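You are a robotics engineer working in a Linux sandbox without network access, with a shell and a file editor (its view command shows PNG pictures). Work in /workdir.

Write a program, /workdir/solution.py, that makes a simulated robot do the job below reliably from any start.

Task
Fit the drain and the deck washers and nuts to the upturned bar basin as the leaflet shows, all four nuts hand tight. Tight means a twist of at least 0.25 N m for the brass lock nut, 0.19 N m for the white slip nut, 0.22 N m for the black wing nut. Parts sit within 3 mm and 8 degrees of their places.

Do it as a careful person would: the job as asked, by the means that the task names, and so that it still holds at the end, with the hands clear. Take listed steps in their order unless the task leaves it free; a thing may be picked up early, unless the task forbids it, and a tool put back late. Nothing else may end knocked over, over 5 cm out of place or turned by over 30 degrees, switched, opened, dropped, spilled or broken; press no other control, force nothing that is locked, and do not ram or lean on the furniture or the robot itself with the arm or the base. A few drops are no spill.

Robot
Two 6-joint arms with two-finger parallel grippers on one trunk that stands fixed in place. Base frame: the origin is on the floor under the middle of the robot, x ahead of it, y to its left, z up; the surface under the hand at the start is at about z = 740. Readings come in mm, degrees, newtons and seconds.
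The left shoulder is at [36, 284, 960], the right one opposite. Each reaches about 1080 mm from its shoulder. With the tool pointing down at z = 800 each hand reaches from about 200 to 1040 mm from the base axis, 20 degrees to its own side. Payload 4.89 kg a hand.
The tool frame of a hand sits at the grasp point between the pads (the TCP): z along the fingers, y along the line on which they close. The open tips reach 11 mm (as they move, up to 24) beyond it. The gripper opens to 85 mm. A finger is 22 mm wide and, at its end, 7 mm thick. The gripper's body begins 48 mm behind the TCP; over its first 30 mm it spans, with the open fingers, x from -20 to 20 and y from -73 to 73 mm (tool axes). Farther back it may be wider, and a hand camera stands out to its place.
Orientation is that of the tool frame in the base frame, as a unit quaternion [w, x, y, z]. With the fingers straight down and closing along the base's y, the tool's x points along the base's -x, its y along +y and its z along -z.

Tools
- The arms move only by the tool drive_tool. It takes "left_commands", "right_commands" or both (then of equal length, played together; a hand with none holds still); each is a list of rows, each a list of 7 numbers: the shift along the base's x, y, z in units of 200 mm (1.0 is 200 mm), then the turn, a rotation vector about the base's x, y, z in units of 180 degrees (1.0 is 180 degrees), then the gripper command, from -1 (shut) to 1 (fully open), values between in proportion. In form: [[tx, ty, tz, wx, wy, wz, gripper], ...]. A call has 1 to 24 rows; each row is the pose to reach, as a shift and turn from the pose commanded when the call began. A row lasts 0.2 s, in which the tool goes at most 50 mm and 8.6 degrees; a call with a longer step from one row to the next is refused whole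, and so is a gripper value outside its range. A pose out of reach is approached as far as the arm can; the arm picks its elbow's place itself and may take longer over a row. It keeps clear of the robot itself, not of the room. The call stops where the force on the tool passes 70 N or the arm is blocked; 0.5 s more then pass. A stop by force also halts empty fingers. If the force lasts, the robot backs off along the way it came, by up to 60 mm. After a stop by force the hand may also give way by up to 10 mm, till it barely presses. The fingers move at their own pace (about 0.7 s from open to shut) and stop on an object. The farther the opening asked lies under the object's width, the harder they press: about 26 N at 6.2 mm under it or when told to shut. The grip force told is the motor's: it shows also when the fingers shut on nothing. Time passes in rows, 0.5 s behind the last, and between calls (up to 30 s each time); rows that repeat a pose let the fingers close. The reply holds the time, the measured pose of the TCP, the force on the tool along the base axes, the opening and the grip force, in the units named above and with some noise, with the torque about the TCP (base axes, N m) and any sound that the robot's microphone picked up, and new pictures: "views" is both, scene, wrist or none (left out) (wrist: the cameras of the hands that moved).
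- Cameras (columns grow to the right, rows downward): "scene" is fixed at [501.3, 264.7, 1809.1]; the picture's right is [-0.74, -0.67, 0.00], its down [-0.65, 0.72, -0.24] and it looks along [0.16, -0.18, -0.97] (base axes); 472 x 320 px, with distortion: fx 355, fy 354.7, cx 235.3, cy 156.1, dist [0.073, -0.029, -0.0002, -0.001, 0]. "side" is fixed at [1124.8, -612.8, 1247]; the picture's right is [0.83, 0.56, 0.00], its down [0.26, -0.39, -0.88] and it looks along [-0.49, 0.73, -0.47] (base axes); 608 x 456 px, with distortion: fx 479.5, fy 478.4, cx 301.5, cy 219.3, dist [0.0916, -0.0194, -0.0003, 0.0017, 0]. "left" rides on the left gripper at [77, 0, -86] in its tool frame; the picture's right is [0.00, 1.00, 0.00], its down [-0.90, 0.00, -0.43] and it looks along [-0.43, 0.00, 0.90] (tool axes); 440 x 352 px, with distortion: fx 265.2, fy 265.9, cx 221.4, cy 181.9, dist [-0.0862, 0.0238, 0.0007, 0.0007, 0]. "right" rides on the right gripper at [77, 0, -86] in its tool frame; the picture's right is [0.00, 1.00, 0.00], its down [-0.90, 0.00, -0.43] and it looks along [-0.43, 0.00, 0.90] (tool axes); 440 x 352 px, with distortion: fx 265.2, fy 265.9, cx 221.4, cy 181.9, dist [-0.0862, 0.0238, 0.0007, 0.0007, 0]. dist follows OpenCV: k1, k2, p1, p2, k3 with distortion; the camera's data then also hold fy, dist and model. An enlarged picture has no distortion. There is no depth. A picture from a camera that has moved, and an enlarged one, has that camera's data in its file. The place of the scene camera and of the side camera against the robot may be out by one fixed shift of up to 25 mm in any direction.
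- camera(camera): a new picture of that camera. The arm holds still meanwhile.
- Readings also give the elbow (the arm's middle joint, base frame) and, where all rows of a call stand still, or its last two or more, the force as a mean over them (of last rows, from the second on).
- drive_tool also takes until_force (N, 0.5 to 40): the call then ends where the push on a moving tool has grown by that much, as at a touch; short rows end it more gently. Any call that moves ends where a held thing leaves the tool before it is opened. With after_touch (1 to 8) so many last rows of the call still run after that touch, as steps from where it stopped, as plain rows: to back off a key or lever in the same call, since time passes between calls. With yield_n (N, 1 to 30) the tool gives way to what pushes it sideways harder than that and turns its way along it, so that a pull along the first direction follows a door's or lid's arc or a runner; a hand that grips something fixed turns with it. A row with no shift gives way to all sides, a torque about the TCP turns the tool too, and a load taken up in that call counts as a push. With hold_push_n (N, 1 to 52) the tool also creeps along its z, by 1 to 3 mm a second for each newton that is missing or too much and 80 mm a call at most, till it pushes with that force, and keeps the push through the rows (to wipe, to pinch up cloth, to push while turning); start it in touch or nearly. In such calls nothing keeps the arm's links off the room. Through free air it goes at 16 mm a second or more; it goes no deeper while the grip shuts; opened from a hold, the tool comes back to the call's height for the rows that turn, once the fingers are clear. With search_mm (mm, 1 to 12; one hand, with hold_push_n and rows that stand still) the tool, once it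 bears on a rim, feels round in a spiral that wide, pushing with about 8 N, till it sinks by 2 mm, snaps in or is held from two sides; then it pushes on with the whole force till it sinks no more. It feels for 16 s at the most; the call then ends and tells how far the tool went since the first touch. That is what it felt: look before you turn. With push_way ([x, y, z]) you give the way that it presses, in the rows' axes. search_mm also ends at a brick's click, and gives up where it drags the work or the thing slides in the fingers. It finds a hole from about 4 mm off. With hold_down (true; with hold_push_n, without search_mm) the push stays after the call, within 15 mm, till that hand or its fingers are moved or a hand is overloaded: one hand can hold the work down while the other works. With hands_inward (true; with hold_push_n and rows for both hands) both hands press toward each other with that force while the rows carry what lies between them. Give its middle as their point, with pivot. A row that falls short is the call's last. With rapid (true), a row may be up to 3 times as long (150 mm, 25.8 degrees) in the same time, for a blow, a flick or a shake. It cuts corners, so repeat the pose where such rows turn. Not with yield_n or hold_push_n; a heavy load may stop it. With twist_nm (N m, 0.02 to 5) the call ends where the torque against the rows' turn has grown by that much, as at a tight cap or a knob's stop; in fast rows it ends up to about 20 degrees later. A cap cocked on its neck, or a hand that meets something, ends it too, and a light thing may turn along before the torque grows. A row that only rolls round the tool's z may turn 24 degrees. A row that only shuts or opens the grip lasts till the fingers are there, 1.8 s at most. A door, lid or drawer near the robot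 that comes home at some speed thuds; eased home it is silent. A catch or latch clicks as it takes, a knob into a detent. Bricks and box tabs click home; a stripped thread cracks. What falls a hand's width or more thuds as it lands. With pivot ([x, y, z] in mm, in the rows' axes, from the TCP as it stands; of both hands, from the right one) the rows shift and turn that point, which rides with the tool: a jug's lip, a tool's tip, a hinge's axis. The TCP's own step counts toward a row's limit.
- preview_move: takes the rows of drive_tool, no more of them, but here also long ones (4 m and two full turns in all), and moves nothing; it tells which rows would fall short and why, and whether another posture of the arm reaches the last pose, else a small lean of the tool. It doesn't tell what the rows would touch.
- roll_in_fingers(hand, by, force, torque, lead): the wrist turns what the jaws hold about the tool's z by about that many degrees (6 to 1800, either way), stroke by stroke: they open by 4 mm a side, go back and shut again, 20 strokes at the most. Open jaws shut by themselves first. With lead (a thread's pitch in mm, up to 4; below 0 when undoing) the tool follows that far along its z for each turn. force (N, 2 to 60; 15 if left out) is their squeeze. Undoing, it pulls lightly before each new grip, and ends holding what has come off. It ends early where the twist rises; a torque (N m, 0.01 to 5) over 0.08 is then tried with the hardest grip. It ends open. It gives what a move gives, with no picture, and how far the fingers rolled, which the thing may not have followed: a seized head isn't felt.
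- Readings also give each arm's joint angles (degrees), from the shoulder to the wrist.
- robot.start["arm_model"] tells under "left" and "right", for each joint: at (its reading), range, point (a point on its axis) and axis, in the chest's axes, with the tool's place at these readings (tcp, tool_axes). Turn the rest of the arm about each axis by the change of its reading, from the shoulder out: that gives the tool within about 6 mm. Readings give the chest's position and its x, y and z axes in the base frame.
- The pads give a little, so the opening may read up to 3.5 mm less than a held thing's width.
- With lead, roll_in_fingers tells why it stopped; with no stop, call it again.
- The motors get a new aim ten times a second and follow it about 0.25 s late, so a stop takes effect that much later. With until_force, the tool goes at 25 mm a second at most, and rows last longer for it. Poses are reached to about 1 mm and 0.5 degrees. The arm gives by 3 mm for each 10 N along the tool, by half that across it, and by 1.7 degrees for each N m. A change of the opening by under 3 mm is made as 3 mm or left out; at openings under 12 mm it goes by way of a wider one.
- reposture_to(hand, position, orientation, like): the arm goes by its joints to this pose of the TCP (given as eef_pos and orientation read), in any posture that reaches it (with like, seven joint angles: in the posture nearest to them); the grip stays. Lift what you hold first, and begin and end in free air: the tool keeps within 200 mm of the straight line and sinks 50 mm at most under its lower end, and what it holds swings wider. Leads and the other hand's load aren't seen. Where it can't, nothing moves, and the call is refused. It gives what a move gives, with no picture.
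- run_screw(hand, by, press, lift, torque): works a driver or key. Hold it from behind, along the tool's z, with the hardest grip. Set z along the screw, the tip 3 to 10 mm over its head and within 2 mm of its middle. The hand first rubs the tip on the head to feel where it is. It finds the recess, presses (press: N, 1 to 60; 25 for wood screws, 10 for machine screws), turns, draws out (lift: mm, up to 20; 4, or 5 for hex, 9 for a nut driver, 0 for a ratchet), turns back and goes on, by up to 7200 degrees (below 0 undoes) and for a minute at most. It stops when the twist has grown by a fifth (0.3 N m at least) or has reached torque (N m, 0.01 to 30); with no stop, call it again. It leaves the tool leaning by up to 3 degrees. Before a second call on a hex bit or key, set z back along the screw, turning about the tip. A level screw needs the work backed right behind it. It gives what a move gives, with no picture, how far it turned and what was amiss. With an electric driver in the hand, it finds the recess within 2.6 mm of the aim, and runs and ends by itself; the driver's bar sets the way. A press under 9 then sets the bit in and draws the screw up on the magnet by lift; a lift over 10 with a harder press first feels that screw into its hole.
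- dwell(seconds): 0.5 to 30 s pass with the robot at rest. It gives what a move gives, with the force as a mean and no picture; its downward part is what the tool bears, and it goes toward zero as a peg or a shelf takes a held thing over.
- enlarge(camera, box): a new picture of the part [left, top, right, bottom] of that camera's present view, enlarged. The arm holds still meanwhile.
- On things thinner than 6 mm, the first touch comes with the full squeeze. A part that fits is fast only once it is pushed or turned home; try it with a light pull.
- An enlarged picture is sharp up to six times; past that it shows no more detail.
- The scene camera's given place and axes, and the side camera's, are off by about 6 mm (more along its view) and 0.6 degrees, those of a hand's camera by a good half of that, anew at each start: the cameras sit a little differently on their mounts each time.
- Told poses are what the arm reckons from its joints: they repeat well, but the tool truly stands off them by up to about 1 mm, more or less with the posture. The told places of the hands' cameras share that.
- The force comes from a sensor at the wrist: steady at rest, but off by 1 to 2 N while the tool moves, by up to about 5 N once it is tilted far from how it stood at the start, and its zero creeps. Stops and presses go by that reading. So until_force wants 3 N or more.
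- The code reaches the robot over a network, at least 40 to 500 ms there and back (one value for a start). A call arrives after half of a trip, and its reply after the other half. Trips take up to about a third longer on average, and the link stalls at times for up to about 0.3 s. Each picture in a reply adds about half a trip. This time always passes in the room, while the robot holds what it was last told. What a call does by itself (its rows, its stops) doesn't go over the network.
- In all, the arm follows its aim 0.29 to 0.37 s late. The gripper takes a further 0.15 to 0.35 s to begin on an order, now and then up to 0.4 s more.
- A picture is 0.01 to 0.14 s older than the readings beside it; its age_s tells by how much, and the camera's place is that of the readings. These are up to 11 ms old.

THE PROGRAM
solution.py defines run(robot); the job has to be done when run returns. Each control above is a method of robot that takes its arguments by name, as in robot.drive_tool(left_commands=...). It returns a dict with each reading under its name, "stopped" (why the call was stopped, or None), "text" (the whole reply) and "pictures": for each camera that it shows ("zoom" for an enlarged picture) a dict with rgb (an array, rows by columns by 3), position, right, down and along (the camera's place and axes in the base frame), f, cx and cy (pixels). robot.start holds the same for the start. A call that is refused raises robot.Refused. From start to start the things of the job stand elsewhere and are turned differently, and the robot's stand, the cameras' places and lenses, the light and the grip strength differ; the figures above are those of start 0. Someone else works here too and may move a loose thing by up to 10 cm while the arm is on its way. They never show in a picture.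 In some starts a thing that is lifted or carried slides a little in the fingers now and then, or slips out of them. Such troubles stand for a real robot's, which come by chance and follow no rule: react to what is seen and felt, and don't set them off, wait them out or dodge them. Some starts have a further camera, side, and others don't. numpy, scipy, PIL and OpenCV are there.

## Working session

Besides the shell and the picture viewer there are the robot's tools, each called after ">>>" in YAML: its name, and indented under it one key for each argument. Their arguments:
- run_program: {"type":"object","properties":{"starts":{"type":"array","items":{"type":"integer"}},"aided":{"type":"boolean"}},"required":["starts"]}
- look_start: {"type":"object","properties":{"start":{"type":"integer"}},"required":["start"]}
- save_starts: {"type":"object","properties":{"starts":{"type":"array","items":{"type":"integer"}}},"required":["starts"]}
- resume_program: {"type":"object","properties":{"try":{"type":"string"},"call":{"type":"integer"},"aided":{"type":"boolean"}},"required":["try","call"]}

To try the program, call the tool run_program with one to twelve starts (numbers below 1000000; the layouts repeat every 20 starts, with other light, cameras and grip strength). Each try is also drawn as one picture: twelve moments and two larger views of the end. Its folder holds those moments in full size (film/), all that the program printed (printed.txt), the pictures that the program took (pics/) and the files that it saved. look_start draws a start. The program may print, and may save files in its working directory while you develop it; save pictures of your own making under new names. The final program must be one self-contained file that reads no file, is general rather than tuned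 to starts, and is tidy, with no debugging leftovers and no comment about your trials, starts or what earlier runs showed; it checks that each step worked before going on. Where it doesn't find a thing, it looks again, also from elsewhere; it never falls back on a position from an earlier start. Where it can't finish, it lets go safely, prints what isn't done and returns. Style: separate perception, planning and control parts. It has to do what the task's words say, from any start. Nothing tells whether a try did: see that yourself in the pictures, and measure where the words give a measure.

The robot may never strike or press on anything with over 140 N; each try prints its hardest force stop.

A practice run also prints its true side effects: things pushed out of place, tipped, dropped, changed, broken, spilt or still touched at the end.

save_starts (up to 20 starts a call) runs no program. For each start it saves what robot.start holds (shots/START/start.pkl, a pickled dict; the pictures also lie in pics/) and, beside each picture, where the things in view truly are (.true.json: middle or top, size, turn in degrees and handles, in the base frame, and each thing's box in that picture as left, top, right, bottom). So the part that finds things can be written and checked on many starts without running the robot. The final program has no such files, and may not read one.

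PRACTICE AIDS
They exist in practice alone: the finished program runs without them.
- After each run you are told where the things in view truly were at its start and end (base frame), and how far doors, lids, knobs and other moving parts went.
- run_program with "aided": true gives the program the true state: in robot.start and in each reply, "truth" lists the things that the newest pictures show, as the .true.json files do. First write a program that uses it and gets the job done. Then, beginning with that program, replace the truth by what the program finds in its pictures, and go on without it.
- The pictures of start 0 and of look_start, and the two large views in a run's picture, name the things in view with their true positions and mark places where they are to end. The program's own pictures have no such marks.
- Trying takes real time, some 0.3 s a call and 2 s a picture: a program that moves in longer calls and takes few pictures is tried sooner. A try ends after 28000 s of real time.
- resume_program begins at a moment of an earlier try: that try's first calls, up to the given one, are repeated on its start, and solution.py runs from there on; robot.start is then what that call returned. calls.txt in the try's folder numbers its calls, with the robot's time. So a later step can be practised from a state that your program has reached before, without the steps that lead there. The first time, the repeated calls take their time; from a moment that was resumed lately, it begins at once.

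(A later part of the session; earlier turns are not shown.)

```bash
cd /workdir; cat src/20_perception.py
```

```text
# ======================================================================================
# Perception
# ======================================================================================

@dataclass(eq=False)
class Ring:
    """A round thing as it was seen: the middle and the outward normal of its top face."""
    kind: Kind
    centre: np.ndarray
    axis: np.ndarray = field(default_factory=UP.copy)
    support: float = 0.0    # the share of its edges that the picture shows
    wings: float = 0.0      # the heading of a wing nut's wings

    @property
    def foot(self):
        return self.centre - self.kind.height * self.axis

    @property
    def middle(self):
        return self.centre - self.kind.height / 2 * self.axis

    @property
    def tilt(self):
        return angle_between(self.axis, UP)

    @property
    def level(self):
        return self.tilt < 8.0

    @property
    def toppled(self):
        """Whether it is too far over to be taken by its top."""
        return self.tilt > 35.0 and not self.kind.offset

    @property
    def lying(self):
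        return 60.0 < self.tilt < 135.0 and bool(self.kind.under)

    @property
    def inverted(self):
        return self.tilt >= 135.0 and bool(self.kind.under)

    def reversed(self):
        return Ring(self.kind, self.foot, -self.axis, self.support)

    def circle(self, radius, count=96, below=0.0):
        """Points and tangents of a circle about its axis."""
        turn = np.linspace(0.0, 2 * np.pi, count, endpoint=False)
        frame = swing(UP, self.axis)
        spokes = np.c_[np.cos(turn), np.sin(turn), 0 * turn] @ frame.T
        return self.centre - below * self.axis + radius * spokes, np.cross(self.axis, spokes)

    def face_edges(self, eye):
        """Points and tangents of the edges of its upper face.  On a thin ring of one even colour,
        a wall that faces the eye shows its lower edge and not its upper."""
        radii, below = (self.kind.under, self.kind.height) if self.inverted else (self.kind.edges, 0.0)
        points, tangents = map(np.vstack, zip(*[self.circle(radius, below=below) for radius in radii]))
        if self.kind.rail and self.kind.tint != "steel":
            outward = np.repeat([1.0, -1.0], len(points) // 2)
            facing = outward * (np.cross(tangents, self.axis) * unit(eye - points)).sum(axis=1)
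            points = points - np.clip(facing / 0.02, 0.0, 1.0)[:, None] * self.kind.height * self.axis
        return points, tangents

    def side_edges(self, eye):
        """Points and tangents of what its side shows to an eye: the top rim, the rims of the foot, the flanks."""
        kind = self.kind
        body, foot, shoulder = kind.edges[0], kind.under[0], kind.height - kind.flange
        out = np.cross(self.axis, np.cross(eye - self.centre, self.axis))
        near_side = np.arccos(min(0.9, body / np.linalg.norm(out)))
        eye_level = (self.centre - eye) @ self.axis

        def spokes(spread, count):
            turn = np.linspace(-spread, spread, count)[:, None]
            return np.cos(turn) * unit(out) + np.sin(turn) * np.cross(self.axis, unit(out))

        edges = []
        for radius, below, open_to_eye in ((body, 0.0, eye_level < -20.0), (foot, shoulder, False),
                                           (foot, kind.height, eye_level > kind.height + 20.0)):
            rim = spokes(3.05 if open_to_eye else near_side, 40)
            edges.append((self.centre - below * self.axis + radius * rim, np.cross(self.axis, rim)))
        depths = np.linspace(kind.wings, kind.height, 36)[:, None]
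        radii = np.where(depths > shoulder, foot, body)
        edges += [(self.centre - depths * self.axis + radii * spoke, 0 * depths + self.axis)
                  for spoke in spokes(near_side, 2)]
        return tuple(map(np.vstack, zip(*edges)))


def told_pose(picture):
    """Where the robot says that the camera of this picture is."""
    left, _, right = np.linalg.svd(np.array([picture["right"], picture["down"], picture["along"]]).T)
    return Pose(np.array(picture["position"], float), left @ right)


class View:
    """An enlarged (hence undistorted) picture and the place of its camera."""

    def __init__(self, picture, correction=np.zeros(6)):
        self.told = told_pose(picture)
        self.focal = float(picture["f"])
        self.middle = np.array([picture["cx"], picture["cy"]], float)
        self.rgb = np.asarray(picture["rgb"], np.float32)
        self.correct(correction)
        smooth = cv2.GaussianBlur(np.sqrt(self.rgb + 4.0), (0, 0), 1.0)
        self.slopes = [cv2.Sobel(smooth, cv2.CV_32F, dx, 1 - dx) / 8 for dx in (1, 0)]
        self.grain = max(0.012, float(np.median(np.linalg.norm(self.slopes[0], axis=2))))

    def correct(self, correction):
        """Apply a shift and a turn of the camera on its mount."""
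        self.camera = Pose(self.told.to_base(correction[:3]), self.told.R @ rotation(correction[3:]))

    def project(self, points):
        local = self.camera.to_local(points)
        return local[..., :2] / np.maximum(local[..., 2:], 1.0) * self.focal + self.middle

    def on_level(self, pixels, z):
        """Where the rays of these pixels meet a level plane."""
        rays = np.c_[(np.asarray(pixels, float) - self.middle) / self.focal, np.ones(len(pixels))] @ self.camera.R.T
        return self.camera.p + rays * ((z - self.camera.p[2]) / np.minimum(rays[:, 2:], -0.2))

    def shows(self, pixels, margin=2.0):
        size = np.array(self.rgb.shape[1::-1]) - 1
        return np.all((pixels >= margin) & (pixels <= size - margin), axis=-1)

    def pixels_per_mm(self, point):
        return self.focal / np.linalg.norm(point - self.camera.p)

    @staticmethod
    def sample(image, pixels):
        grid = np.ascontiguousarray(pixels, np.float32)
        values = cv2.remap(image, grid if grid.ndim == 3 else grid[None], None, cv2.INTER_LINEAR,
                           borderMode=cv2.BORDER_REPLICATE)
        return values if grid.ndim == 3 else values[0]

    def colours_at(self, points):
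        return self.sample(self.rgb, self.project(points)) + 2.0

    def slope_along(self, pixels, normals):
        """The colour gradient at these pixels, in the given directions."""
        return sum(self.sample(self.slopes[i], pixels) * normals[..., i, None] for i in range(2))

    def outline(self, ring, whole=False):
        """Pixels of the ring's edges, and the edges' normals in the picture.  They are those of
        its upper face or, if it lies on its side, of that; the whole outline has both."""
        eye = self.camera.p
        edges = [ring.side_edges(eye) if ring.lying else ring.face_edges(eye)]
        if whole and ring.kind.flange:
            edges.append(ring.face_edges(eye) if ring.inverted else ring.side_edges(eye))
        points, tangents = map(np.vstack, zip(*edges))
        pixels = self.project(points)
        along = unit(self.project(points + 0.01 * tangents) - pixels + 1e-12)
        return pixels, np.c_[along[:, 1], -along[:, 0]]

    def edge_field(self, plane):
        """For each pixel of a resampled picture, its edge's normal as a complex number of twice that
        angle; its length goes from 0 for no edge to 1 for a clear one."""
        smooth = cv2.GaussianBlur(np.sqrt(plane + 4.0), (0, 0), 0.9)
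        slope = (cv2.Sobel(smooth, cv2.CV_32F, 1, 0) + 1j * cv2.Sobel(smooth, cv2.CV_32F, 0, 1)) / 8
        doubled = (slope * slope).sum(axis=2)
        return doubled / (np.abs(doubled) + (3 * self.grain) ** 2)


def edge_points(view, ring, reach, whole=False):
    """For points round the ring's edges, the strongest edge within reach (pixels) in the picture."""
    pixels, normals = view.outline(ring, whole)
    steps = np.linspace(-reach, reach, 21)
    strength = np.linalg.norm(view.slope_along(pixels[:, None] + steps[:, None] * normals[:, None],
                                               normals[:, None]), axis=2)
    peaks = (strength[:, 1:-1] >= strength[:, :-2]) & (strength[:, 1:-1] > strength[:, 2:])
    best = np.argmax(peaks * strength[:, 1:-1] * (1 - 0.5 * (steps[1:-1] / reach) ** 2), axis=1) + 1
    rows = np.arange(len(pixels))
    before, peak, after = (strength[rows, best + k] for k in (-1, 0, 1))
    offset = steps[best] + (steps[1] - steps[0]) * 0.5 * (before - after) / np.minimum(before - 2 * peak + after, -1e-9)
    found = pixels + np.clip(offset, -reach, reach)[:, None] * normals
    across = np.linalg.norm(view.slope_along(found, normals[:, ::-1] * [1, -1]), axis=1)
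    good = peaks[rows, best - 1] & (peak > 2.5 * view.grain) & (across < 0.6 * peak) & view.shows(pixels, reach)
    return found, normals, good


def edge_misses(view, ring, edges, whole=False):
    found, normals, good = edges
    return ((view.outline(ring, whole)[0] - found) * normals).sum(axis=1)[good]


def edge_support(view, ring, whole=False):
    """The share of the ring's edges that the picture shows."""
    scale = view.pixels_per_mm(ring.centre)
    edges = edge_points(view, ring, max(2.0, 0.6 * scale), whole)
    return float(np.sum(np.abs(edge_misses(view, ring, edges, whole)) < max(0.7, 0.3 * scale)) / len(edges[2]))


def fit_ring(view, guess, level_doubt=5.0, tilt_doubt=0.01, reach=1.5, whole=False):
    """Pull a ring onto its edges in the picture.  The doubts say how far its height and its
    tilt may be from the guess; reach (mm) how far its edges may be."""
    frame = swing(UP, guess.axis)
    scale = view.pixels_per_mm(guess.centre)
    noise = max(0.4, 0.1 * scale)

    def ring_at(x):
        shift = x[:3] if guess.lying else frame @ x[:3]
        return Ring(guess.kind, guess.centre + shift, frame @ rotation([x[3], x[4], 0.0]) @ UP)

    x = np.zeros(5)
    prior = np.diag(1 / np.array([20.0, 20.0, level_doubt, tilt_doubt, tilt_doubt]) ** 2)
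    for share in (1.0, 1.0, 0.7, 0.5, 0.4):
        window = max(2.0, reach * share * scale)
        edges = edge_points(view, ring_at(x), window, whole)
        if edges[2].sum() < 12:
            return Ring(guess.kind, guess.centre, guess.axis)
        misses = edge_misses(view, ring_at(x), edges, whole)
        jacobian = np.array([edge_misses(view, ring_at(x + step), edges, whole) - misses
                             for step in 0.01 * np.eye(5)]).T / 0.01
        step = np.zeros(5)
        for width in (0.5 * window, 0.25 * window, max(noise, 0.15 * window)):
            weights = 0.1 / noise ** 2 / (1 + ((misses + jacobian @ step) / width) ** 2) ** 2
            step = -np.linalg.solve(jacobian.T @ (weights[:, None] * jacobian) + prior,
                                    jacobian.T @ (weights * misses) + prior @ x)
        x = x + step
    ring = ring_at(x)
    ring.support = edge_support(view, ring, whole)
    return ring


def tint_matches(view, ring):
    """Whether the ring's face has the colour of its kind; for one that lies or leans far over, its side."""
    kind = ring.kind
    face = ring.reversed() if ring.inverted else ring
    aslant = ring.lying or kind.topples and face.tilt > 20.0
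    if aslant:
        across = unit(np.cross(ring.axis, view.camera.p - ring.middle))
        face = Ring(kind, ring.middle)
        colours = view.colours_at(ring.middle + np.linspace(-13.0, 13.0, 27)[:, None] * across)
    else:
        colours = view.colours_at(face.circle(kind.face, 48)[0])
    red, green, blue = np.median(colours, axis=0)
    around, bore = (np.median(view.colours_at(face.circle(radius, 48)[0])[:, 1])
                    for radius in (kind.radius + (14.0 if aslant else 7.0), 0.7 * kind.edges[-1]))
    grey = blue > 0.72 * red
    ruddy = red > 1.6 * green and blue > 0.55 * green
    yellow = blue < 0.65 * green and red < 1.7 * green
    streaked = colours[:, 1].std() > 0.2 * colours[:, 1].mean()
    return {"black": grey and green < 0.75 * around,
            "white": grey and green > 0.85 * around,
            "steel": grey and green > 0.4 * around,
            "red": ruddy,
            "brass": yellow,
            "chrome": grey and streaked if aslant else bore < 1.1 * around and not ruddy,
            "steel bore": grey and bore < 0.7 * green,
            "brass bore": yellow and bore < 0.7 * green}[kind.tint]


def ring_peaks(view, guess, span, count):
    """Places in the guess's plane, within span of it, where the picture has edges like the ring's."""
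    cell = float(np.clip(0.8 / view.pixels_per_mm(guess.centre), 0.35, 0.9))
    half = int((span + guess.kind.edges[0] + 3) / cell)
    frame = swing(UP, guess.axis)
    across, down = np.meshgrid(*[np.arange(-half, half + 1) * cell] * 2)
    pixels = view.project(guess.centre + across[..., None] * frame[:, 0] + down[..., None] * frame[:, 1])
    edges = view.edge_field(view.sample(view.rgb, pixels)) * view.shows(pixels)

    size = int((guess.kind.edges[0] + 3) / cell)
    x, y = np.meshgrid(*[np.arange(-size, size + 1) * cell] * 2)
    band = sum(np.exp(-0.5 * ((np.hypot(x, y) - radius) / 0.5) ** 2) / radius for radius in guess.kind.edges)
    turn = 2 * np.arctan2(y, x)
    score = sum(cv2.filter2D(np.float32(part), -1, np.float32(band * wave(turn) / band.sum()))
                for part, wave in ((edges.real, np.cos), (edges.imag, np.sin)))
    score[np.hypot(across, down) > span] = 0
    rings = []
    for _ in range(count):
        row, column = np.unravel_index(np.argmax(score), score.shape)
        if score[row, column] < 0.2:
            break
        centre = guess.centre + across[row, column] * frame[:, 0] + down[row, column] * frame[:, 1]
        rings.append(Ring(guess.kind, centre, guess.axis, float(score[row, column])))
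        cv2.circle(score, (int(column), int(row)), int(0.4 * guess.kind.edges[0] / cell), 0, -1)
    return rings


def find_rings(view, guess, span, count=1, level_doubt=6.0, tilt_doubt=8.0):
    """Rings of the guess's kind near it, the clearest first.  Their support is the mean of how
    well the template matched and how much of their edges the fit found."""
    rings = []
    for peak in ring_peaks(view, guess, span, count + 2):
        if peak.support < 0.4 or not tint_matches(view, peak):
            continue
        ring = fit_ring(view, peak, level_doubt, tilt_doubt)
        ring.support = (ring.support + peak.support) / 2
        if view.shows(view.outline(ring)[0]).mean() > 0.85 and tint_matches(view, ring):
            rings.append(ring)
    return apart(rings)[:count]


def apart(rings):
    """The clearest of the rings that are too near each other to be different things."""
    kept = []
    for ring in sorted(rings, key=lambda r: -r.support):
        if all(flat_distance(ring.centre, other.centre) > 25.0 for other in kept):
            kept.append(ring)
    return kept


def measure_ring(view, guess, span=12.0, level_doubt=3.0, tilt_doubt=0.01, any_tint=False):
    """The ring in a close picture, or None.  Unless its level is sure, its template is tried at
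    several distances; where it is found at about the guess's level, it is drawn toward that level."""
    sure = level_doubt < 1.0
    sight = unit(guess.centre - view.camera.p)
    step = 0.5 * np.linalg.norm(guess.centre - view.camera.p) / guess.kind.edges[0]
    best = None
    for farther in (0.0,) if sure else (0.0, step, -step, 2.2 * step, -2.2 * step):
        for peak in ring_peaks(view, Ring(guess.kind, guess.centre + farther * sight, guess.axis), span, 2):
            ring = fit_ring(view, peak, level_doubt if sure else 20.0, tilt_doubt, reach=1.0)
            if (any_tint or tint_matches(view, ring)) and (best is None or ring.support > best.support):
                best = ring
        if best is not None and best.support > 0.7:
            break
    if best is None or best.support < 0.4:
        return None
    sight = best.centre - view.camera.p
    level = best.centre + sight * ((guess.centre - best.centre) @ best.axis) / (sight @ best.axis)
    if np.linalg.norm(level - best.centre) < 0.5 * step:
        return fit_ring(view, Ring(best.kind, level, best.axis), level_doubt, tilt_doubt, reach=0.6)
    return best


def resting(kind, point, axis):
    """A part with this axis that rests on a level surface, its middle over point."""
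    top, foot = (radii[0] * np.hypot(axis[0], axis[1]) + side * kind.height / 2 * axis[2]
                 for radii, side in ((kind.edges, -1), (kind.under or kind.edges, 1)))
    return Ring(kind, point + max(top, foot) * UP + kind.height / 2 * axis, axis)


def resting_poses(kind, point):
    """Ways in which a part may have come to rest on a point: upright, leaning, lying or inverted."""
    tilts = [(tilt, 13.0) for tilt in (0.0, 13.0, 26.0, 39.0, 52.0)]
    if kind.under:
        lying = 90.0 + np.degrees(np.arctan2(kind.under[0] - kind.edges[0], kind.height - kind.flange))
        step = min(8.0, 290.0 / kind.height)
        tilts += [(lying - 26.0, step), (lying - 13.0, step), (lying, step), (179.0, step)]
    return [resting(kind, point, rotation(tilt * direction(yaw)) @ UP) for tilt, step in tilts
            for yaw in np.linspace(0.0, 360.0, max(1, int(360.0 * np.sin(np.radians(tilt)) / step)), endpoint=False)]


def match_poses(view, guesses, span):
    """The best fitting of these poses of a part, each shifted across the picture within span; or None.
    A fit may come out higher than its guess, since a part can lie on another, but hardly lower."""
    scale = view.pixels_per_mm(guesses[0].middle)
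    shrink = min(1.0, (1.0 if span > 20.0 else 1.5) / scale)
    reach = int(span * shrink * scale)
    plane = cv2.resize(view.rgb, None, fx=shrink, fy=shrink, interpolation=cv2.INTER_AREA)
    windows = sliding_window_view(np.pad(view.edge_field(plane), 2 * reach), (2 * reach + 1,) * 2)
    peaks = []
    for guess in guesses:
        pixels, normals = view.outline(guess, whole=True)
        cells = np.clip(np.rint((pixels + 0.5) * shrink - 0.5) + reach, 0, np.array(windows.shape[1::-1]) - 1)
        columns, rows = cells.astype(int).T
        score = np.tensordot(np.complex64((normals @ [1, -1j]) ** 2), windows[rows, columns], 1).real / len(pixels)
        shift = (np.array(np.unravel_index(np.argmax(score), score.shape)[::-1]) - reach) / shrink
        middle = view.on_level([view.project(guess.middle) + shift], guess.middle[2])[0]
        peaks.append(Ring(guess.kind, guess.centre + middle - guess.middle, guess.axis, score.max()))
    peaks = (peak for peak in sorted(peaks, key=lambda ring: -ring.support) if tint_matches(view, peak))
    fits = [(fit_ring(view, peak, 5.0, 6.0, reach=2.0, whole=True), peak) for peak in islice(peaks, 12)]
    return max((ring for ring, peak in fits if ring.middle[2] > peak.middle[2] - 6.0 and tint_matches(view, ring)),
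               key=lambda ring: ring.support, default=None)


def find_resting(view, kind, place, span):
    """A part that rests in any attitude within span of a place, or None."""
    ring = match_poses(view, resting_poses(kind, place), span)
    if ring is not None and ring.support < 0.7:
        again = match_poses(view, resting_poses(kind, np.r_[ring.middle[:2], place[2]]), 9.0)
        ring = again if again is not None and again.support > ring.support else ring
    debug("resting", kind.name, ring and (ring.middle, ring.tilt, heading(ring.axis), ring.support))
    if ring is not None and ring.lying and kind.tint == "chrome":
        return flange_last(view, ring) if ring.support > 0.33 else None
    return ring if ring is not None and ring.support > 0.55 else None


def flange_last(view, tube):
    """A lying tube, turned so that its foot is the end that shows more edges across it: the flange."""
    along, across = np.meshgrid(np.arange(-9.0, 9.0, 0.2), np.arange(-24.0, 24.0, 0.4))
    patch = 12.0 * UP + along[..., None] * tube.axis + across[..., None] * unit(np.cross(UP, tube.axis))
    marks = []
    for end in (tube.centre, tube.foot):
        plane = cv2.GaussianBlur(np.sqrt(view.sample(view.rgb, view.project(end + patch)) + 4.0), (0, 0), 1.0)
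        marks.append(np.minimum(np.linalg.norm(np.diff(plane, axis=1), axis=2), 0.3).mean())
    debug("ends", marks[1] / marks[0])
    return tube if marks[1] > marks[0] else tube.reversed()


def new_spots(before, after, level):
    """Pixels of a wide picture round which it has edges that an earlier one lacks, the most first."""
    rows, columns = np.indices(after.rgb.shape[:2])
    pixels = before.project(after.on_level(np.c_[columns.ravel(), rows.ravel()], level)).reshape(*rows.shape, 2)
    old, new = (np.linalg.norm(np.hypot(*view.slopes), axis=2) for view in (before, after))
    old = before.sample(cv2.dilate(old, np.ones((5, 5))), pixels)
    fresh = (new > 1.5 * old + 3.0 * after.grain + 0.05) & before.shows(pixels)
    count, labels = cv2.connectedComponents(cv2.dilate(fresh.astype(np.uint8), np.ones((19, 19))))
    spots = [np.argwhere(fresh & (labels == label))[:, ::-1] for label in range(1, count)]
    return [(spot.min(axis=0) + spot.max(axis=0)) / 2 for spot in sorted(spots, key=len, reverse=True) if len(spot) > 50]


def calibrate_camera(views, rings, level):
    """The shift and turn of a hand camera on its mount that make one ring, seen from several poses
    of the hand, stand in one place at about this level.  Gives them, the place and the worst miss."""
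    seen = [view.camera.to_local(ring.centre) for view, ring in zip(views, rings)]

    def misses(x):
        found = []
        for view, local in zip(views, seen):
            view.correct(x[:6])
            miss = swing(local, UP) @ (view.camera.to_local(x[6:]) - local)
            found.append(miss * [1.0, 1.0, 50.0 / np.linalg.norm(local)])
        return np.array(found)

    def residuals(x):
        return np.r_[misses(x).ravel() / 0.3, x[:3] / 4.0, x[3:6] / 0.5, (x[8] - level) / 0.6]

    x = least_squares(residuals, np.r_[np.zeros(6), rings[-1].centre], loss="soft_l1", f_scale=2.0).x
    return x[:6], x[6:], float(np.linalg.norm(misses(x), axis=1).max())


def wing_heading(view, nut):
    """The heading of a wing nut's wings, and how clearly they show."""
    level = Ring(nut.kind, nut.centre - 2.5 * nut.axis, nut.axis)
    shade = np.mean([view.sample(view.rgb, view.project(level.circle(radius, 120)[0]))[:, 1]
                     for radius in (18.0, 19.0, 20.0)], axis=0)
    lighter = np.maximum(shade[:60], shade[60:])
    dark = np.clip(1 - lighter / np.median(lighter), 0.0, None) ** 2
    spokes = level.circle(1.0, 120)[0][:60] - level.centre
    doubled = dark @ np.exp(2j * np.arctan2(spokes[:, 1], spokes[:, 0]))
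    return float(np.degrees(np.angle(doubled)) / 2), float(np.sqrt(dark.max()))


def rail_heading(view, ring):
    """The heading of the straight edges under a ring: that of the rail on which it lies."""
    across, down = np.meshgrid(*[np.arange(-45.0, 45.0, 0.5)] * 2)
    pixels = view.project(ring.foot + np.dstack([across, down, 0 * across]))
    plane = cv2.GaussianBlur(np.sqrt(view.sample(view.rgb, pixels) + 4.0), (0, 0), 1.2)
    slope = (cv2.Sobel(plane, cv2.CV_32F, 1, 0) + 1j * cv2.Sobel(plane, cv2.CV_32F, 0, 1)).sum(axis=2)
    radius = np.hypot(across, down)
    clear = (radius > ring.kind.edges[0] + 4) | (radius < ring.kind.edges[-1] - 4)
    votes = np.abs(slope) * (clear & view.shows(pixels) & (radius < 45))
    turn = np.degrees(np.angle(slope))
    tally = [(votes * (np.abs(wrap(turn - normal, 180.0)) < 4)).sum() for normal in range(0, 180, 2)]
    return float(wrap(2 * np.argmax(tally) + 90.0, 180.0))


def find_parts(view, floor, kinds):
    """Spots in a wide picture where a ring of these kinds may stand upright: for each, the rings
    that it may be, the clearest first."""
    height, width = view.rgb.shape[:2]
    found = []
    for kind in kinds:
        corners = view.on_level([[0, 0], [width, 0], [0, height], [width, height]], floor + kind.lying_height)
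        middle = corners.mean(axis=0)
        span = min(300.0, np.linalg.norm(corners - middle, axis=1).max())
        found += [ring for ring in find_rings(view, Ring(kind, middle), span, 2) if ring.support > 0.42]
    spots = []
    for ring in sorted(found, key=lambda r: -r.support):
        near = 8.0 * view.pixels_per_mm(ring.centre)
        same = [spot for spot in spots if np.linalg.norm(view.project(ring.centre) - view.project(spot[0].centre)) < near]
        if same:
            same[0].append(ring)
        else:
            spots.append([ring])
    return spots


def unchanged(before, after):
    """Whether two lists of rings show the same things in the same places."""
    return len(before) == len(after) and all(
        any(old.kind is new.kind and np.linalg.norm(old.centre - new.centre) < 9.0 for new in after) for old in before)


def match_layout(points, sightings):
    """The shift and turn on the table that take most points on to one of their sightings, or None."""
    best, most = None, 1.0
    for i, j in combinations(range(len(points)), 2):
        for a, b in product(sightings[i], sightings[j]):
            turn = wrap(heading(b - a) - heading(points[j] - points[i]))
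            matrix = rotation(turn * UP)
            move = Pose(((a + b) - matrix @ (points[i] + points[j])) * [0.5, 0.5, 0.0], matrix)
            hits = sum(any(flat_distance(move.to_base(point), seen) < 6.0 for seen in found)
                       for point, found in zip(points, sightings))
            if hits - abs(turn) / 60.0 > most:
                best, most = move, hits - abs(turn) / 60.0
    return best


class TableMap:
    """Which cells of the table's plane were in view, and which of them showed bare wood."""
    CELL = 5.0

    def __init__(self, level):
        x, y = np.meshgrid(np.arange(350.0, 1200.0, self.CELL), np.arange(-800.0, 800.0, self.CELL))
        self.cells = np.dstack([x, y, np.full_like(x, level)])
        self.seen, self.bare = np.zeros((2, *x.shape), bool)

    def enter(self, view):
        pixels = view.project(self.cells)
        smooth = cv2.blur(view.rgb, (3, 3)) + 4.0
        greyness = smooth[..., 2] / smooth[..., 0]
        limit = np.clip(1.4 * np.percentile(greyness, 8), 0.6, 0.85)
        self.seen |= view.shows(pixels)
        self.bare |= view.shows(pixels) & (view.sample(greyness, pixels) < limit)

    def clear_cells(self, radius):
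        """The cells with bare table this far round them."""
        room = cv2.distanceTransform(self.bare.astype(np.uint8), cv2.DIST_L2, 5) * self.CELL
        return self.cells[::3, ::3][room[::3, ::3] > radius]

    def covered_patch(self, within):
        """The cells of the largest broad patch, within this mask, where something covers the table."""
        covered = cv2.morphologyEx((self.seen & ~self.bare & within).astype(np.uint8), cv2.MORPH_OPEN, np.ones((15, 5)))
        count, labels, stats, _ = cv2.connectedComponentsWithStats(covered)
        if count < 2:
            return None
        return self.cells[labels == 1 + np.argmax(stats[1:, cv2.CC_STAT_AREA])]
```

```bash
cd /workdir; cat src/30_planning.py
```

```text
# ======================================================================================
# Planning
# ======================================================================================

CAMERA_ON_TOOL = np.array([77.0, 0.0, -86.0])
FULL_GAP = 85.0
CRUISE = 120.0          # hands and their loads cross the table this high at least


def tip_reach(gap):
    """How far the finger tips stand beyond the TCP at this opening."""
    return float(np.sqrt(57.5 ** 2 - (gap / 2 - 5.5) ** 2) - 33.0)


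def box_points(xs, ys, zs, spacing=9.0):
    axes = [np.linspace(low, high, int(np.ceil(abs(high - low) / spacing)) + 1) for low, high in (xs, ys, zs)]
    grid = np.stack(np.meshgrid(*axes, indexing="ij"), axis=-1)
    skin = np.ones(grid.shape[:3], bool)
    skin[1:-1, 1:-1, 1:-1] = False
    return grid[skin]


@lru_cache(maxsize=None)
def hand_points(gap):
    """Points on the skin of a hand with this opening, in its tool frame."""
    tip, half = tip_reach(gap), gap / 2
    knuckle, heel = half + 31.0, 62.5 + gap / 11
    link = [[x, knuckle + (heel - knuckle) * s, tip - 47.0 - 58.0 * s]
            for x in (-12.0, 0.0, 12.0) for s in np.linspace(0.0, 1.0, 8)]
    finger = np.vstack([box_points((-11, 11), (half, half + 7.5), (tip - 6, tip), 5.5),
                        box_points((-11, 11), (half, half + 14), (tip - 37, tip - 7)),
                        box_points((-19, 19), (half - 3, half + 12), (tip - 52, tip - 42), 13.0), link])
    turn = np.radians(np.arange(0, 360, 30))
    wrist = [[42 * np.cos(t), 42 * np.sin(t), z] for t in turn for z in (-95.0, -130.0, -170.0, -210.0)]
    return np.vstack([finger, finger * [1, -1, 1], wrist,
                      box_points((-20, 20), (-25, 25), (-80, -48), 13.0),
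                      box_points((62, 100), (-14, 14), (-121, -85), 13.0),
                      box_points((-58, -35), (-18, 18), (-127, -82), 13.0)])


def ring_points(ring):
    """Points on the skin of a round thing."""
    levels = np.linspace(0.0, ring.kind.height, int(ring.kind.height / 20) + 2)
    return np.vstack([ring.circle(ring.kind.radius, 12, below)[0] for below in levels])


class Kinematics:
    """Which poses an arm reaches, in the posture that it starts in."""
    ROLL_LIMIT = 170.0

    def __init__(self, start, side):
        model = start["arm_model"][side]
        chest = Pose(np.array(start["chest position"], float), np.array(start["chest axes"], float).T)
        point, axis = chest.to_base(model["point"]), np.array(model["axis"]) @ chest.R.T
        tool = Pose(chest.to_base(model["tcp"]), chest.R @ np.array(model["tool_axes"]).T)
        wrist = point[6] + axis[6] * ((point[5] - point[6]) @ axis[6])
        across = axis[1]
        self.base = point[0]
        self.hand_length = float(np.linalg.norm(tool.p - wrist))
        self.wrist_length = float(np.linalg.norm(wrist - point[5]))
        self.side_offset = float((wrist - self.base) @ across)
        self.length = sum(np.linalg.norm(np.cross(point[b] - point[a], across)) for a, b in ((1, 3), (3, 4)))
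        self.wrist_sign = np.sign((wrist - point[5]) @ np.cross(tool.R[:, 2], across))
        self.roll_sign = np.sign(axis[6] @ tool.R[:, 2])
        self.roll_zero = 0.0
        self.roll_zero = model["at"][6] - self.posture(tool)[1]

    def wrist(self, pose):
        """The middles of the last two wrist joints and the axis of the elbow; or None where the
        arm is too near to a singular posture."""
        last = pose.p - self.hand_length * pose.R[:, 2]
        out = flat_distance(last, self.base)
        if out < 200.0:
            return None
        across = direction(heading(last - self.base) - np.degrees(np.arcsin(self.side_offset / out)) + 90.0)
        link = self.wrist_sign * np.cross(pose.R[:, 2], across)
        return None if np.linalg.norm(link) < 0.35 else (last, last - self.wrist_length * unit(link), across)

    def posture(self, pose):
        """How much reach is to spare at this pose (below 0: not reached), and the last joint's angle."""
        joints = self.wrist(pose)
        if joints is None:
            return -1.0, 0.0
        last, before, across = joints
        span = np.linalg.norm(np.cross(before - self.base, across))
        link = (last - before) @ pose.R
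        roll = np.degrees(np.arctan2(link[1], -link[0]))
        return min(self.length - span, span - 200.0), wrap(self.roll_zero + self.roll_sign * roll)

    def wrist_is_clear(self, scene, pose):
        """Whether the housings of the wrist keep off everything at this pose, which it reaches."""
        last, before, across = self.wrist(pose)
        middles = np.array([last, before, before - self.side_offset * across])
        return min(scene.distances(middles).min(), middles[:, 2].min() - scene.floor) > 65.0

    def reaches(self, poses, spare=10.0):
        """Whether the arm can go through these poses, one after the other."""
        slack, roll = np.array([self.posture(pose) for pose in poses]).T
        return bool(slack.min() >= spare and np.abs(roll).max() <= self.ROLL_LIMIT
                    and np.all(np.abs(np.diff(roll)) < 120.0))


def slab_distance(side, top, rounding=0.0):
    """The distance from a prism, given those from its side and from its top."""
    side, top = side + rounding, top + rounding
    return np.hypot(np.maximum(side, 0), np.maximum(top, 0)) + np.minimum(np.maximum(side, top), 0) - rounding


def oblong_distance(u, v, half_u, half_v, rounding=0.0):
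    return slab_distance(np.abs(u) - half_u, np.abs(v) - half_v, rounding)


def ring_distance(ring, points):
    along = (points - ring.centre) @ ring.axis
    out = np.linalg.norm(points - ring.centre - along[:, None] * ring.axis, axis=1)
    top = DRAIN_RIM if ring.kind is DRAIN else 0.0
    return slab_distance(out - ring.kind.radius, np.maximum(along - top, -along - ring.kind.height))


class Scene:
    """What is known to stand on the table, and how near to it a hand would come."""

    def __init__(self):
        self.floor = TABLE_Z
        self.drain, self.shanks = None, []
        self.loose = []         # parts that are not fitted
        self.fitted = []
        self.rails = []         # a ring that lay on it and a heading each
        self.leaflet = None     # the x of its foot and the y of its two sides

    @property
    def basin(self):
        toward = heading(np.mean([shank.centre for shank in self.shanks], axis=0) - self.drain.centre)
        return Pose(np.r_[self.drain.centre[:2], self.floor], rotation(toward * UP))

    def cap_of(self, post):
        """The uppermost of a post and the parts on it."""
        return max([post] + [ring for ring in self.fitted if flat_distance(ring.centre, post.centre) < 20.0],
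                   key=lambda ring: ring.centre[2])

    def burden_on(self, part):
        """Another part that lies or leans on this one, or None."""
        for ring in self.loose:
            raised = ring.tilt > 8.0 or ring.centre[2] > self.floor + ring.kind.lying_height + 6.0
            if ring is not part and raised and ring.centre[2] > part.centre[2] - 2.0 \
                    and flat_distance(ring.centre, part.centre) < ring.kind.radius + part.kind.radius + 3.0:
                return ring
        return None

    def ground(self, point):
        """The place under a point at which a falling part comes to rest: on the bowl, deck or table."""
        u, v, _ = self.basin.to_local(point) if self.drain else (np.inf, np.inf, 0.0)
        height = (BOWL_HEIGHT if abs(u) < BOWL_U - 15.0 and abs(v) < BOWL_V - 15.0 else
                  DECK_HEIGHT if DECK_U[0] < u < DECK_U[1] and abs(v) < DECK_V else 0.0)
        return np.r_[point[:2], self.floor + height]

    def ground_seen(self, view, pixel):
        """The place on the bowl, deck or table that a pixel shows."""
        high, low = (view.on_level([pixel], self.floor + level + 10.0)[0] for level in (BOWL_HEIGHT, 0.0))
        return self.ground(high if self.ground(high)[2] > self.floor + DECK_HEIGHT else low)

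    def may_hold(self, ring):
        """Whether a loose part can be there: not in the air, in the basin or in a fitted part."""
        over = ring_points(ring)[:, 2].min() - self.ground(ring.middle)[2]
        return -12.0 < over < 35.0 and all(ring_distance(other, ring.middle[None])[0] > 8.0 for other in self.fitted)

    def distances(self, points, ignore=()):
        """The distance of each point from the nearest thing but the table."""
        x, y, height = points[:, 0], points[:, 1], points[:, 2] - self.floor
        found = [np.full(len(points), 500.0)]
        if self.drain is not None:
            u, v, _ = self.basin.to_local(points).T
            taper = 0.06 * height
            found += [slab_distance(oblong_distance(u, v, BOWL_U - taper, BOWL_V - taper, 25.0), height - BOWL_HEIGHT, 14.0),
                      slab_distance(oblong_distance(u - np.mean(DECK_U), v, np.ptp(DECK_U) / 2, DECK_V), height - DECK_HEIGHT),
                      slab_distance(oblong_distance(u, v, 112.0, DECK_V - 2), height - DECK_HEIGHT - 12.0)]
        for ring in filter(None, [self.drain] + self.shanks + self.fitted + self.loose):
            if ring not in ignore:
                found.append(ring_distance(ring, points))
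        for ring, yaw in self.rails:
            u, v, _ = Pose(ring.centre, rotation(yaw * UP)).to_local(points).T
            found.append(slab_distance(oblong_distance(u, v, ring.kind.rail, RAIL_HALF_WIDTH), height - RAIL_HEIGHT))
        if self.leaflet is not None:
            foot, right, left = self.leaflet
            found.append(np.max([right - y, y - left, 0.87 * (foot - x) + 0.5 * height, height - 280.0], axis=0))
        return np.min(found, axis=0)

    def clearance(self, poses, points, ignore=()):
        """How near these points of a hand come to anything, the table too, in these poses."""
        placed = np.vstack([pose.to_base(points) for pose in poses])
        return float(min(self.distances(placed, ignore).min(), placed[:, 2].min() - self.floor + 4.0))


def line(start, end, step=40.0, turn_step=8.0, laps=0):
    """Evenly spaced poses after start up to end.  The hand turns about the vertical by the
    shorter way, plus so many laps."""
    twist = wrap(end.yaw - start.yaw) + 360.0 * laps
    lean = rotvec_of(rotation(-twist * UP) @ end.R @ start.R.T)
    count = int(max(1, np.ceil(np.linalg.norm(end.p - start.p) / step),
                    np.ceil(np.linalg.norm(np.r_[abs(twist) + abs(lean[2]), lean[:2]]) / turn_step)))
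    return [Pose(start.p + s * (end.p - start.p), rotation(s * twist * UP) @ rotation(s * lean) @ start.R)
            for s in np.arange(1, count + 1) / count]


def plan_route(scene, kinematics, start, goal, points, margin=20.0):
    """Corner poses of a free way from start to goal, each with the laps of the leg to it; or None.
    The hand rises over all loose things, crosses over and comes down; where it can't reach so
    far at that height, it draws in."""
    hang = max(pose.p[2] - pose.to_base(points)[:, 2].min() for pose in (start, goal))
    cruise = scene.floor + CRUISE + hang
    heights = max(start.p[2], goal.p[2], cruise) + np.arange(0.0, 330.0, 22.0)
    crossings = ([raised(kinematics, pose, height, spare) for pose in (start, goal)]
                 for spare, height in product((4.0, 60.0, 130.0, 220.0), heights))
    for ends in chain([[start, goal]] if min(start.p[2], goal.p[2]) >= cruise else [], crossings):
        if None in ends:
            continue
        laps = next((n for n in (0, 1, -1) if kinematics.reaches([ends[0]] + line(*ends, laps=n), spare=3.0)), None)
        if laps is None or scene.clearance([ends[0]] + line(*ends, step=14.0, laps=laps), points) < margin:
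            continue
        if all(scene.clearance(line(a, b, step=14.0), points) >= min(0.6 * margin, scene.clearance([a], points) - 2.0)
               for a, b in zip((start, goal), ends)):
            return [(ends[0], 0), (ends[1], laps), (goal, 0)]
    return None


def raised(kinematics, pose, height, spare):
    """The pose brought to this height, and drawn in until the arm has this much reach to spare."""
    inward = unit((kinematics.base - pose.p) * [1, 1, 0])
    for back in np.arange(0.0, 360.0, 15.0):
        candidate = pose.shifted((height - pose.p[2]) * UP + back * inward)
        if kinematics.posture(candidate)[0] >= spare:
            return candidate
    return None


def hand_at(point, axes, in_tool):
    """The pose with these axes in which the given point of the tool frame lies at point."""
    return Pose(np.asarray(point, float) - axes @ np.asarray(in_tool, float), axes)


def hand_for(held, centre, yaw):
    """The pose that puts a held ring (given in the tool frame) upright with its top at centre."""
    upright = tool_axes(yaw) @ swing(held.axis, -UP)
    return hand_at(centre, upright, held.centre)


def grip_point(kind, pitch):
    """Where the middle of a gripped part's top face lies in the tool frame."""
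    sine, cosine = np.sin(np.radians(pitch)), np.cos(np.radians(pitch))
    back = (kind.depth - 11.0 * abs(sine) * (kind.depth > 8)) / cosine
    return np.array([0.0, kind.offset, tip_reach(kind.width) - back])


def grasp_pose(ring, yaw, pitch):
    """A toppled part is taken about its middle, the others under their top face."""
    if ring.toppled:
        return hand_at(ring.centre - 0.45 * ring.kind.height * ring.axis, tool_axes(yaw, pitch),
                       (tip_reach(ring.kind.width) - 8.0) * UP)
    return hand_at(ring.centre, swing(UP, ring.axis) @ tool_axes(yaw, pitch), grip_point(ring.kind, pitch))


def sees(scene, pose, ring, held=None):
    """Whether the camera of a hand in this pose has a free view of the ring's top face."""
    eye = pose.to_base(CAMERA_ON_TOOL)
    rim = ring.circle(ring.kind.edges[0] + 1.0, 8)[0]
    local = pose.to_local(rim) - CAMERA_ON_TOOL
    lean = np.degrees(np.arctan2(-local[:, 0], local[:, 2]))
    if lean.min() < -4.0 or lean.max() > 55.0:
        return False
    rays = np.vstack([rim + s * (eye - rim) for s in np.linspace(0.12, 0.9, 30)])
    if held is not None and ring_distance(held, pose.to_local(rays)).min() < 4.5:
        return False
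    return bool(scene.distances(rays, ignore=[ring]).min() > 0.0)


def by_size(limit, step):
    """0, step, -step, 2 step ... up to limit."""
    return sorted(np.arange(-limit, limit + step / 2, step), key=abs)


def calibration_poses(scene, kinematics, ring, points, leeway):
    """Poses from which to see a ring near and far, to either side, turned and pitched; or None.
    Each may be higher than wanted by up to leeway."""
    wanted = [(0, 0, (0, 0, 200)), (0, 0, (60, 55, 95)), (0, 0, (60, -55, 95)), (0, 24, (0, 0, 80)),
              (0, 0, (0, 0, 60)), (80, 0, (0, 0, 60)), (-80, 0, (0, 0, 60))]
    poses = []
    for yaw, pitch, at in wanted:
        options = (hand_at(ring.centre, tool_axes(yaw + turn, pitch), at + higher * UP)
                   for higher, turn in product(np.arange(0.0, leeway + 1.0, 30.0), (0.0, 25.0, -25.0)))
        poses.append(next((pose for pose in options if kinematics.reaches([pose]) and sees(scene, pose, ring)
                           and scene.clearance([pose], points) > 25.0), None))
        if poses[-1] is None:
            return None
    return poses


def looking_poses(scene, kinematics, ring, points, yaws, places=((20.0, 0.0, 65.0), (20.0, 0.0, 110.0))):
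    """Poses from which the camera sees a ring from close by, at one of these places in the tool frame."""
    for pitch, place, yaw in product((0.0, 15.0, 30.0, 45.0), places, yaws):
        pose = hand_at(ring.centre, tool_axes(yaw, pitch), place)
        if kinematics.reaches([pose]) and sees(scene, pose, ring) and scene.clearance([pose], points) > 20.0:
            yield pose


HOVER = 55.0            # how far over its grasp a hand stops to look
PITCHES = (0.0, 12.0, -12.0, 22.0, -22.0, 30.0)
TIPPING_PITCHES = (45.0, -45.0, 0.0)    # taken at one slant and put down at the other, a part makes a quarter turn


@dataclass(frozen=True)
class Grasp:
    yaw: float
    pitch: float
    opening: float
    shallow: float      # how far short of their usual depth the fingers may meet what the part lies on
    cost: float


def approach(ring):
    """The direction from which the fingers come down on a part."""
    return UP if ring.toppled else ring.axis


def grasp_yaws(ring, pitch):
    """The yaws at which a part can be taken, each with a cost.  The hand leans toward the top of a
    lying part, and an upright wing nut is taken between its wings."""
    if ring.toppled and not ring.inverted:
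        return [(wrap(heading(ring.axis) + turn), 0.0) for turn, sign in ((180.0, 1), (0.0, -1)) if sign * pitch >= 0]
    if ring.kind.wings and not ring.toppled:
        return [(wrap(ring.wings + half + off), abs(off) / 10.0) for half in (0.0, 180.0) for off in by_size(20.0, 10.0)]
    return [(yaw, 0.0) for yaw in by_size(160.0, 10.0)]


def plan_grasp(scene, kinematics, ring, pitch, failed=()):
    """The best way to take a loose part at this pitch, or None.  Yaws that failed are avoided."""
    kind, best = ring.kind, None
    if kind.offset and pitch:
        return None
    slacks = (28.0, 20.0, 14.0) if ring.toppled else (7.0,) if kind.offset else (14.0, 7.0)
    thin = kind.depth - kind.height + 1.5
    shallows = (0.0, 4.0) if ring.toppled else (3.0,) if kind.offset else (0.0, thin) if thin > 0 else (0.0,)
    for (yaw, dislike), slack, shallow in product(grasp_yaws(ring, pitch), slacks, shallows):
        pose = grasp_pose(ring, yaw, pitch).shifted(shallow * approach(ring))
        way = [pose.shifted(height * approach(ring)) for height in (HOVER, 0.6 * HOVER, 0.3 * HOVER, 0.0)]
        if not kinematics.reaches(way[::3]) or not kinematics.wrist_is_clear(scene, pose):
            continue
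        room = min(scene.clearance(way, hand_points(kind.width + slack), [ring]),
                   scene.clearance([pose], hand_points(kind.width), [ring]))
        cost = (dislike + abs(yaw) / 60.0 + (slacks[0] - slack) / 3.0 + 2.0 * shallow - min(room, 6.5)
                + 3.0 * (not sees(scene, way[0], ring))
                + sum(4.0 for other in failed if abs(wrap(yaw - other, 180.0)) < 25.0))
        if room > 1.5 and (best is None or cost < best.cost):
            best = Grasp(yaw, pitch, kind.width + slack, shallow, cost)
    return best


def set_down_poses(scene, kinematics, held, points, place):
    """Ways to put a held part on a place, each the ring as it then rests and the hand's pose.  It
    goes down upright if its top points toward the wrist at all, and else on its side."""
    upright = held.axis[2] < -0.4
    turned = swing(held.axis, -UP if upright else unit(held.axis * [1, 1, 0]))
    for yaw in by_size(150.0, 50.0):
        axes = tool_axes(yaw) @ turned
        ring = resting(held.kind, place, axes @ held.axis)
        pose = hand_at(ring.centre, axes, held.centre)
        if kinematics.reaches([pose, pose.shifted(60.0 * UP)], 30.0) and kinematics.wrist_is_clear(scene, pose) \
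                and scene.clearance([pose.shifted(12.0 * UP)], points) > 10.0:
            yield ring, pose


def as_gripped(kind, pitch):
    """The ring, in the tool frame, that a grasp at this pitch should give."""
    return Ring(kind, grip_point(kind, pitch), tool_axes(0.0, pitch).T @ UP)


def over_post(scene, held, post, height, yaw):
    """The pose in which a held ring is in line with the post, its foot this high over the table."""
    return hand_for(held, np.r_[post.centre[:2], scene.floor + height + held.kind.height], yaw)


def sighting_pose(scene, kinematics, held, post, step, yaw):
    """A pose near the post from which the camera sees it past the held part; or None."""
    points = np.vstack([hand_points(held.kind.width), ring_points(held)])
    for ahead, lift in sorted(product((0.0, 15.0, 30.0, 45.0, 60.0), (18.0, 30.0, 45.0, 70.0)), key=sum):
        pose = over_post(scene, held, post, step.entry + lift, yaw).shifted(ahead * direction(yaw))
        if kinematics.reaches([pose]) and sees(scene, pose, post, held) and scene.clearance([pose], points) > 12.0:
            return pose
    return None


def plan_seat(scene, kinematics, held, post, step):
    """The yaw in which to put a held part on its post, and how low the hand can take it; or None."""
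    best, least = None, np.inf
    hands = [hand_points(held.kind.width + extra) for extra in (0.0, 9.0)]
    for yaw in by_size(160.0, 20.0):
        top = over_post(scene, held, post, step.entry + 18.0, yaw)
        if not kinematics.reaches([top]):
            continue
        room, low = np.inf, None
        for height in np.arange(step.entry + 6.0, step.seat - 1.0, -1.0):
            pose = over_post(scene, held, post, height, yaw)
            if min(scene.clearance([pose], hand) for hand in hands) < 1.5 or not kinematics.reaches([pose]):
                break
            low, room = height, min(room, scene.clearance([pose], hands[1][hands[1][:, 2] < -25.0]))
        if low is None or low > step.carry:
            continue
        cost = abs(yaw) / 60.0 + (low - step.seat) / 3.0 - min(room, 20.0) / 3.0
        if cost < least and sighting_pose(scene, kinematics, held, post, step, yaw) is not None:
            best, least = (yaw, low), cost
    return best


TURNING_PITCHES = (0.0, 12.0, 22.0, 48.0, 56.0)


@dataclass(frozen=True)
class Strokes:
    """How a hand turns a nut: at this pitch, from yaw first down to yaw last, again and again."""
    kind: Kind
    pitch: float
    first: float = 0.0
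    last: float = 0.0

    @property
    def opening(self):
        return 2 * self.kind.radius + 10.0

    @property
    def rate(self):
        """The turn of one row: a hand that only rolls may go faster."""
        return 8.0 if self.pitch else 22.0

    def pose(self, top, yaw):
        in_tool = grip_point(self.kind, self.pitch) - (5.0 if self.pitch > 30.0 else 0.0) * UP
        return hand_at(top, tool_axes(yaw, self.pitch), in_tool)


def plan_strokes(scene, kinematics, nut, step, pitch):
    """The longest strokes at this pitch that stay clear of everything, or None."""
    grip = Strokes(nut.kind, pitch)
    tops = [nut.centre, np.r_[nut.centre[:2], scene.floor + step.seat + nut.kind.height]]
    hands = np.vstack([hand_points(nut.kind.width), hand_points(grip.opening)])
    limit = 350.0 if pitch < 30.0 else 80.0
    runs = [[]]
    for yaw in np.arange(-limit, limit + 1.0, 10.0):
        poses = [grip.pose(top, yaw) for top in tops]
        if kinematics.reaches([grip.pose(tops[0], yaw - 10.0)] + poses) and scene.clearance(poses, hands, [nut]) > 2.0:
            runs[-1].append(yaw)
        else:
            runs.append([])
    run = max(runs, key=lambda yaws: len(yaws) - abs(sum(yaws)) / 1e5)
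    least, most = (180.0, 180.0) if nut.kind is WING_NUT else (60.0, 240.0 if pitch == 0.0 else 140.0)
    if not run or run[-1] - run[0] < least:
        return None
    span = min(most, run[-1] - run[0])
    middle = np.clip(0.0, run[0] + span / 2, run[-1] - span / 2) if pitch else np.mean(run)
    return Strokes(nut.kind, pitch, middle + span / 2, middle - span / 2)


def touch_pose(ring, yaw, pitch):
    """The pose in which both finger tips stand on the ring's top face."""
    return hand_at(ring.centre, tool_axes(yaw, pitch), (11.0 * np.sign(pitch), 0.0, tip_reach(ring.kind.touch)))


def plan_touch(scene, kinematics, ring, pitch, near_yaw):
    """The yaw, as near to the given one as may be, in which to touch the ring's top face; or None."""
    hand = hand_points(ring.kind.touch)
    for turn in by_size(180.0, 15.0):
        pose = touch_pose(ring, wrap(near_yaw + turn), pitch)
        way = [pose.shifted(12.0 * UP - back * pose.R[:, 2]) for back in (45.0, 25.0, 0.0)] + [pose.shifted(2.0 * UP)]
        if kinematics.reaches(way) and scene.clearance(way, hand) > 1.0 and scene.clearance(way, hand[hand[:, 2] < -30.0]) > 6.0:
            return pose.yaw
    return None
```

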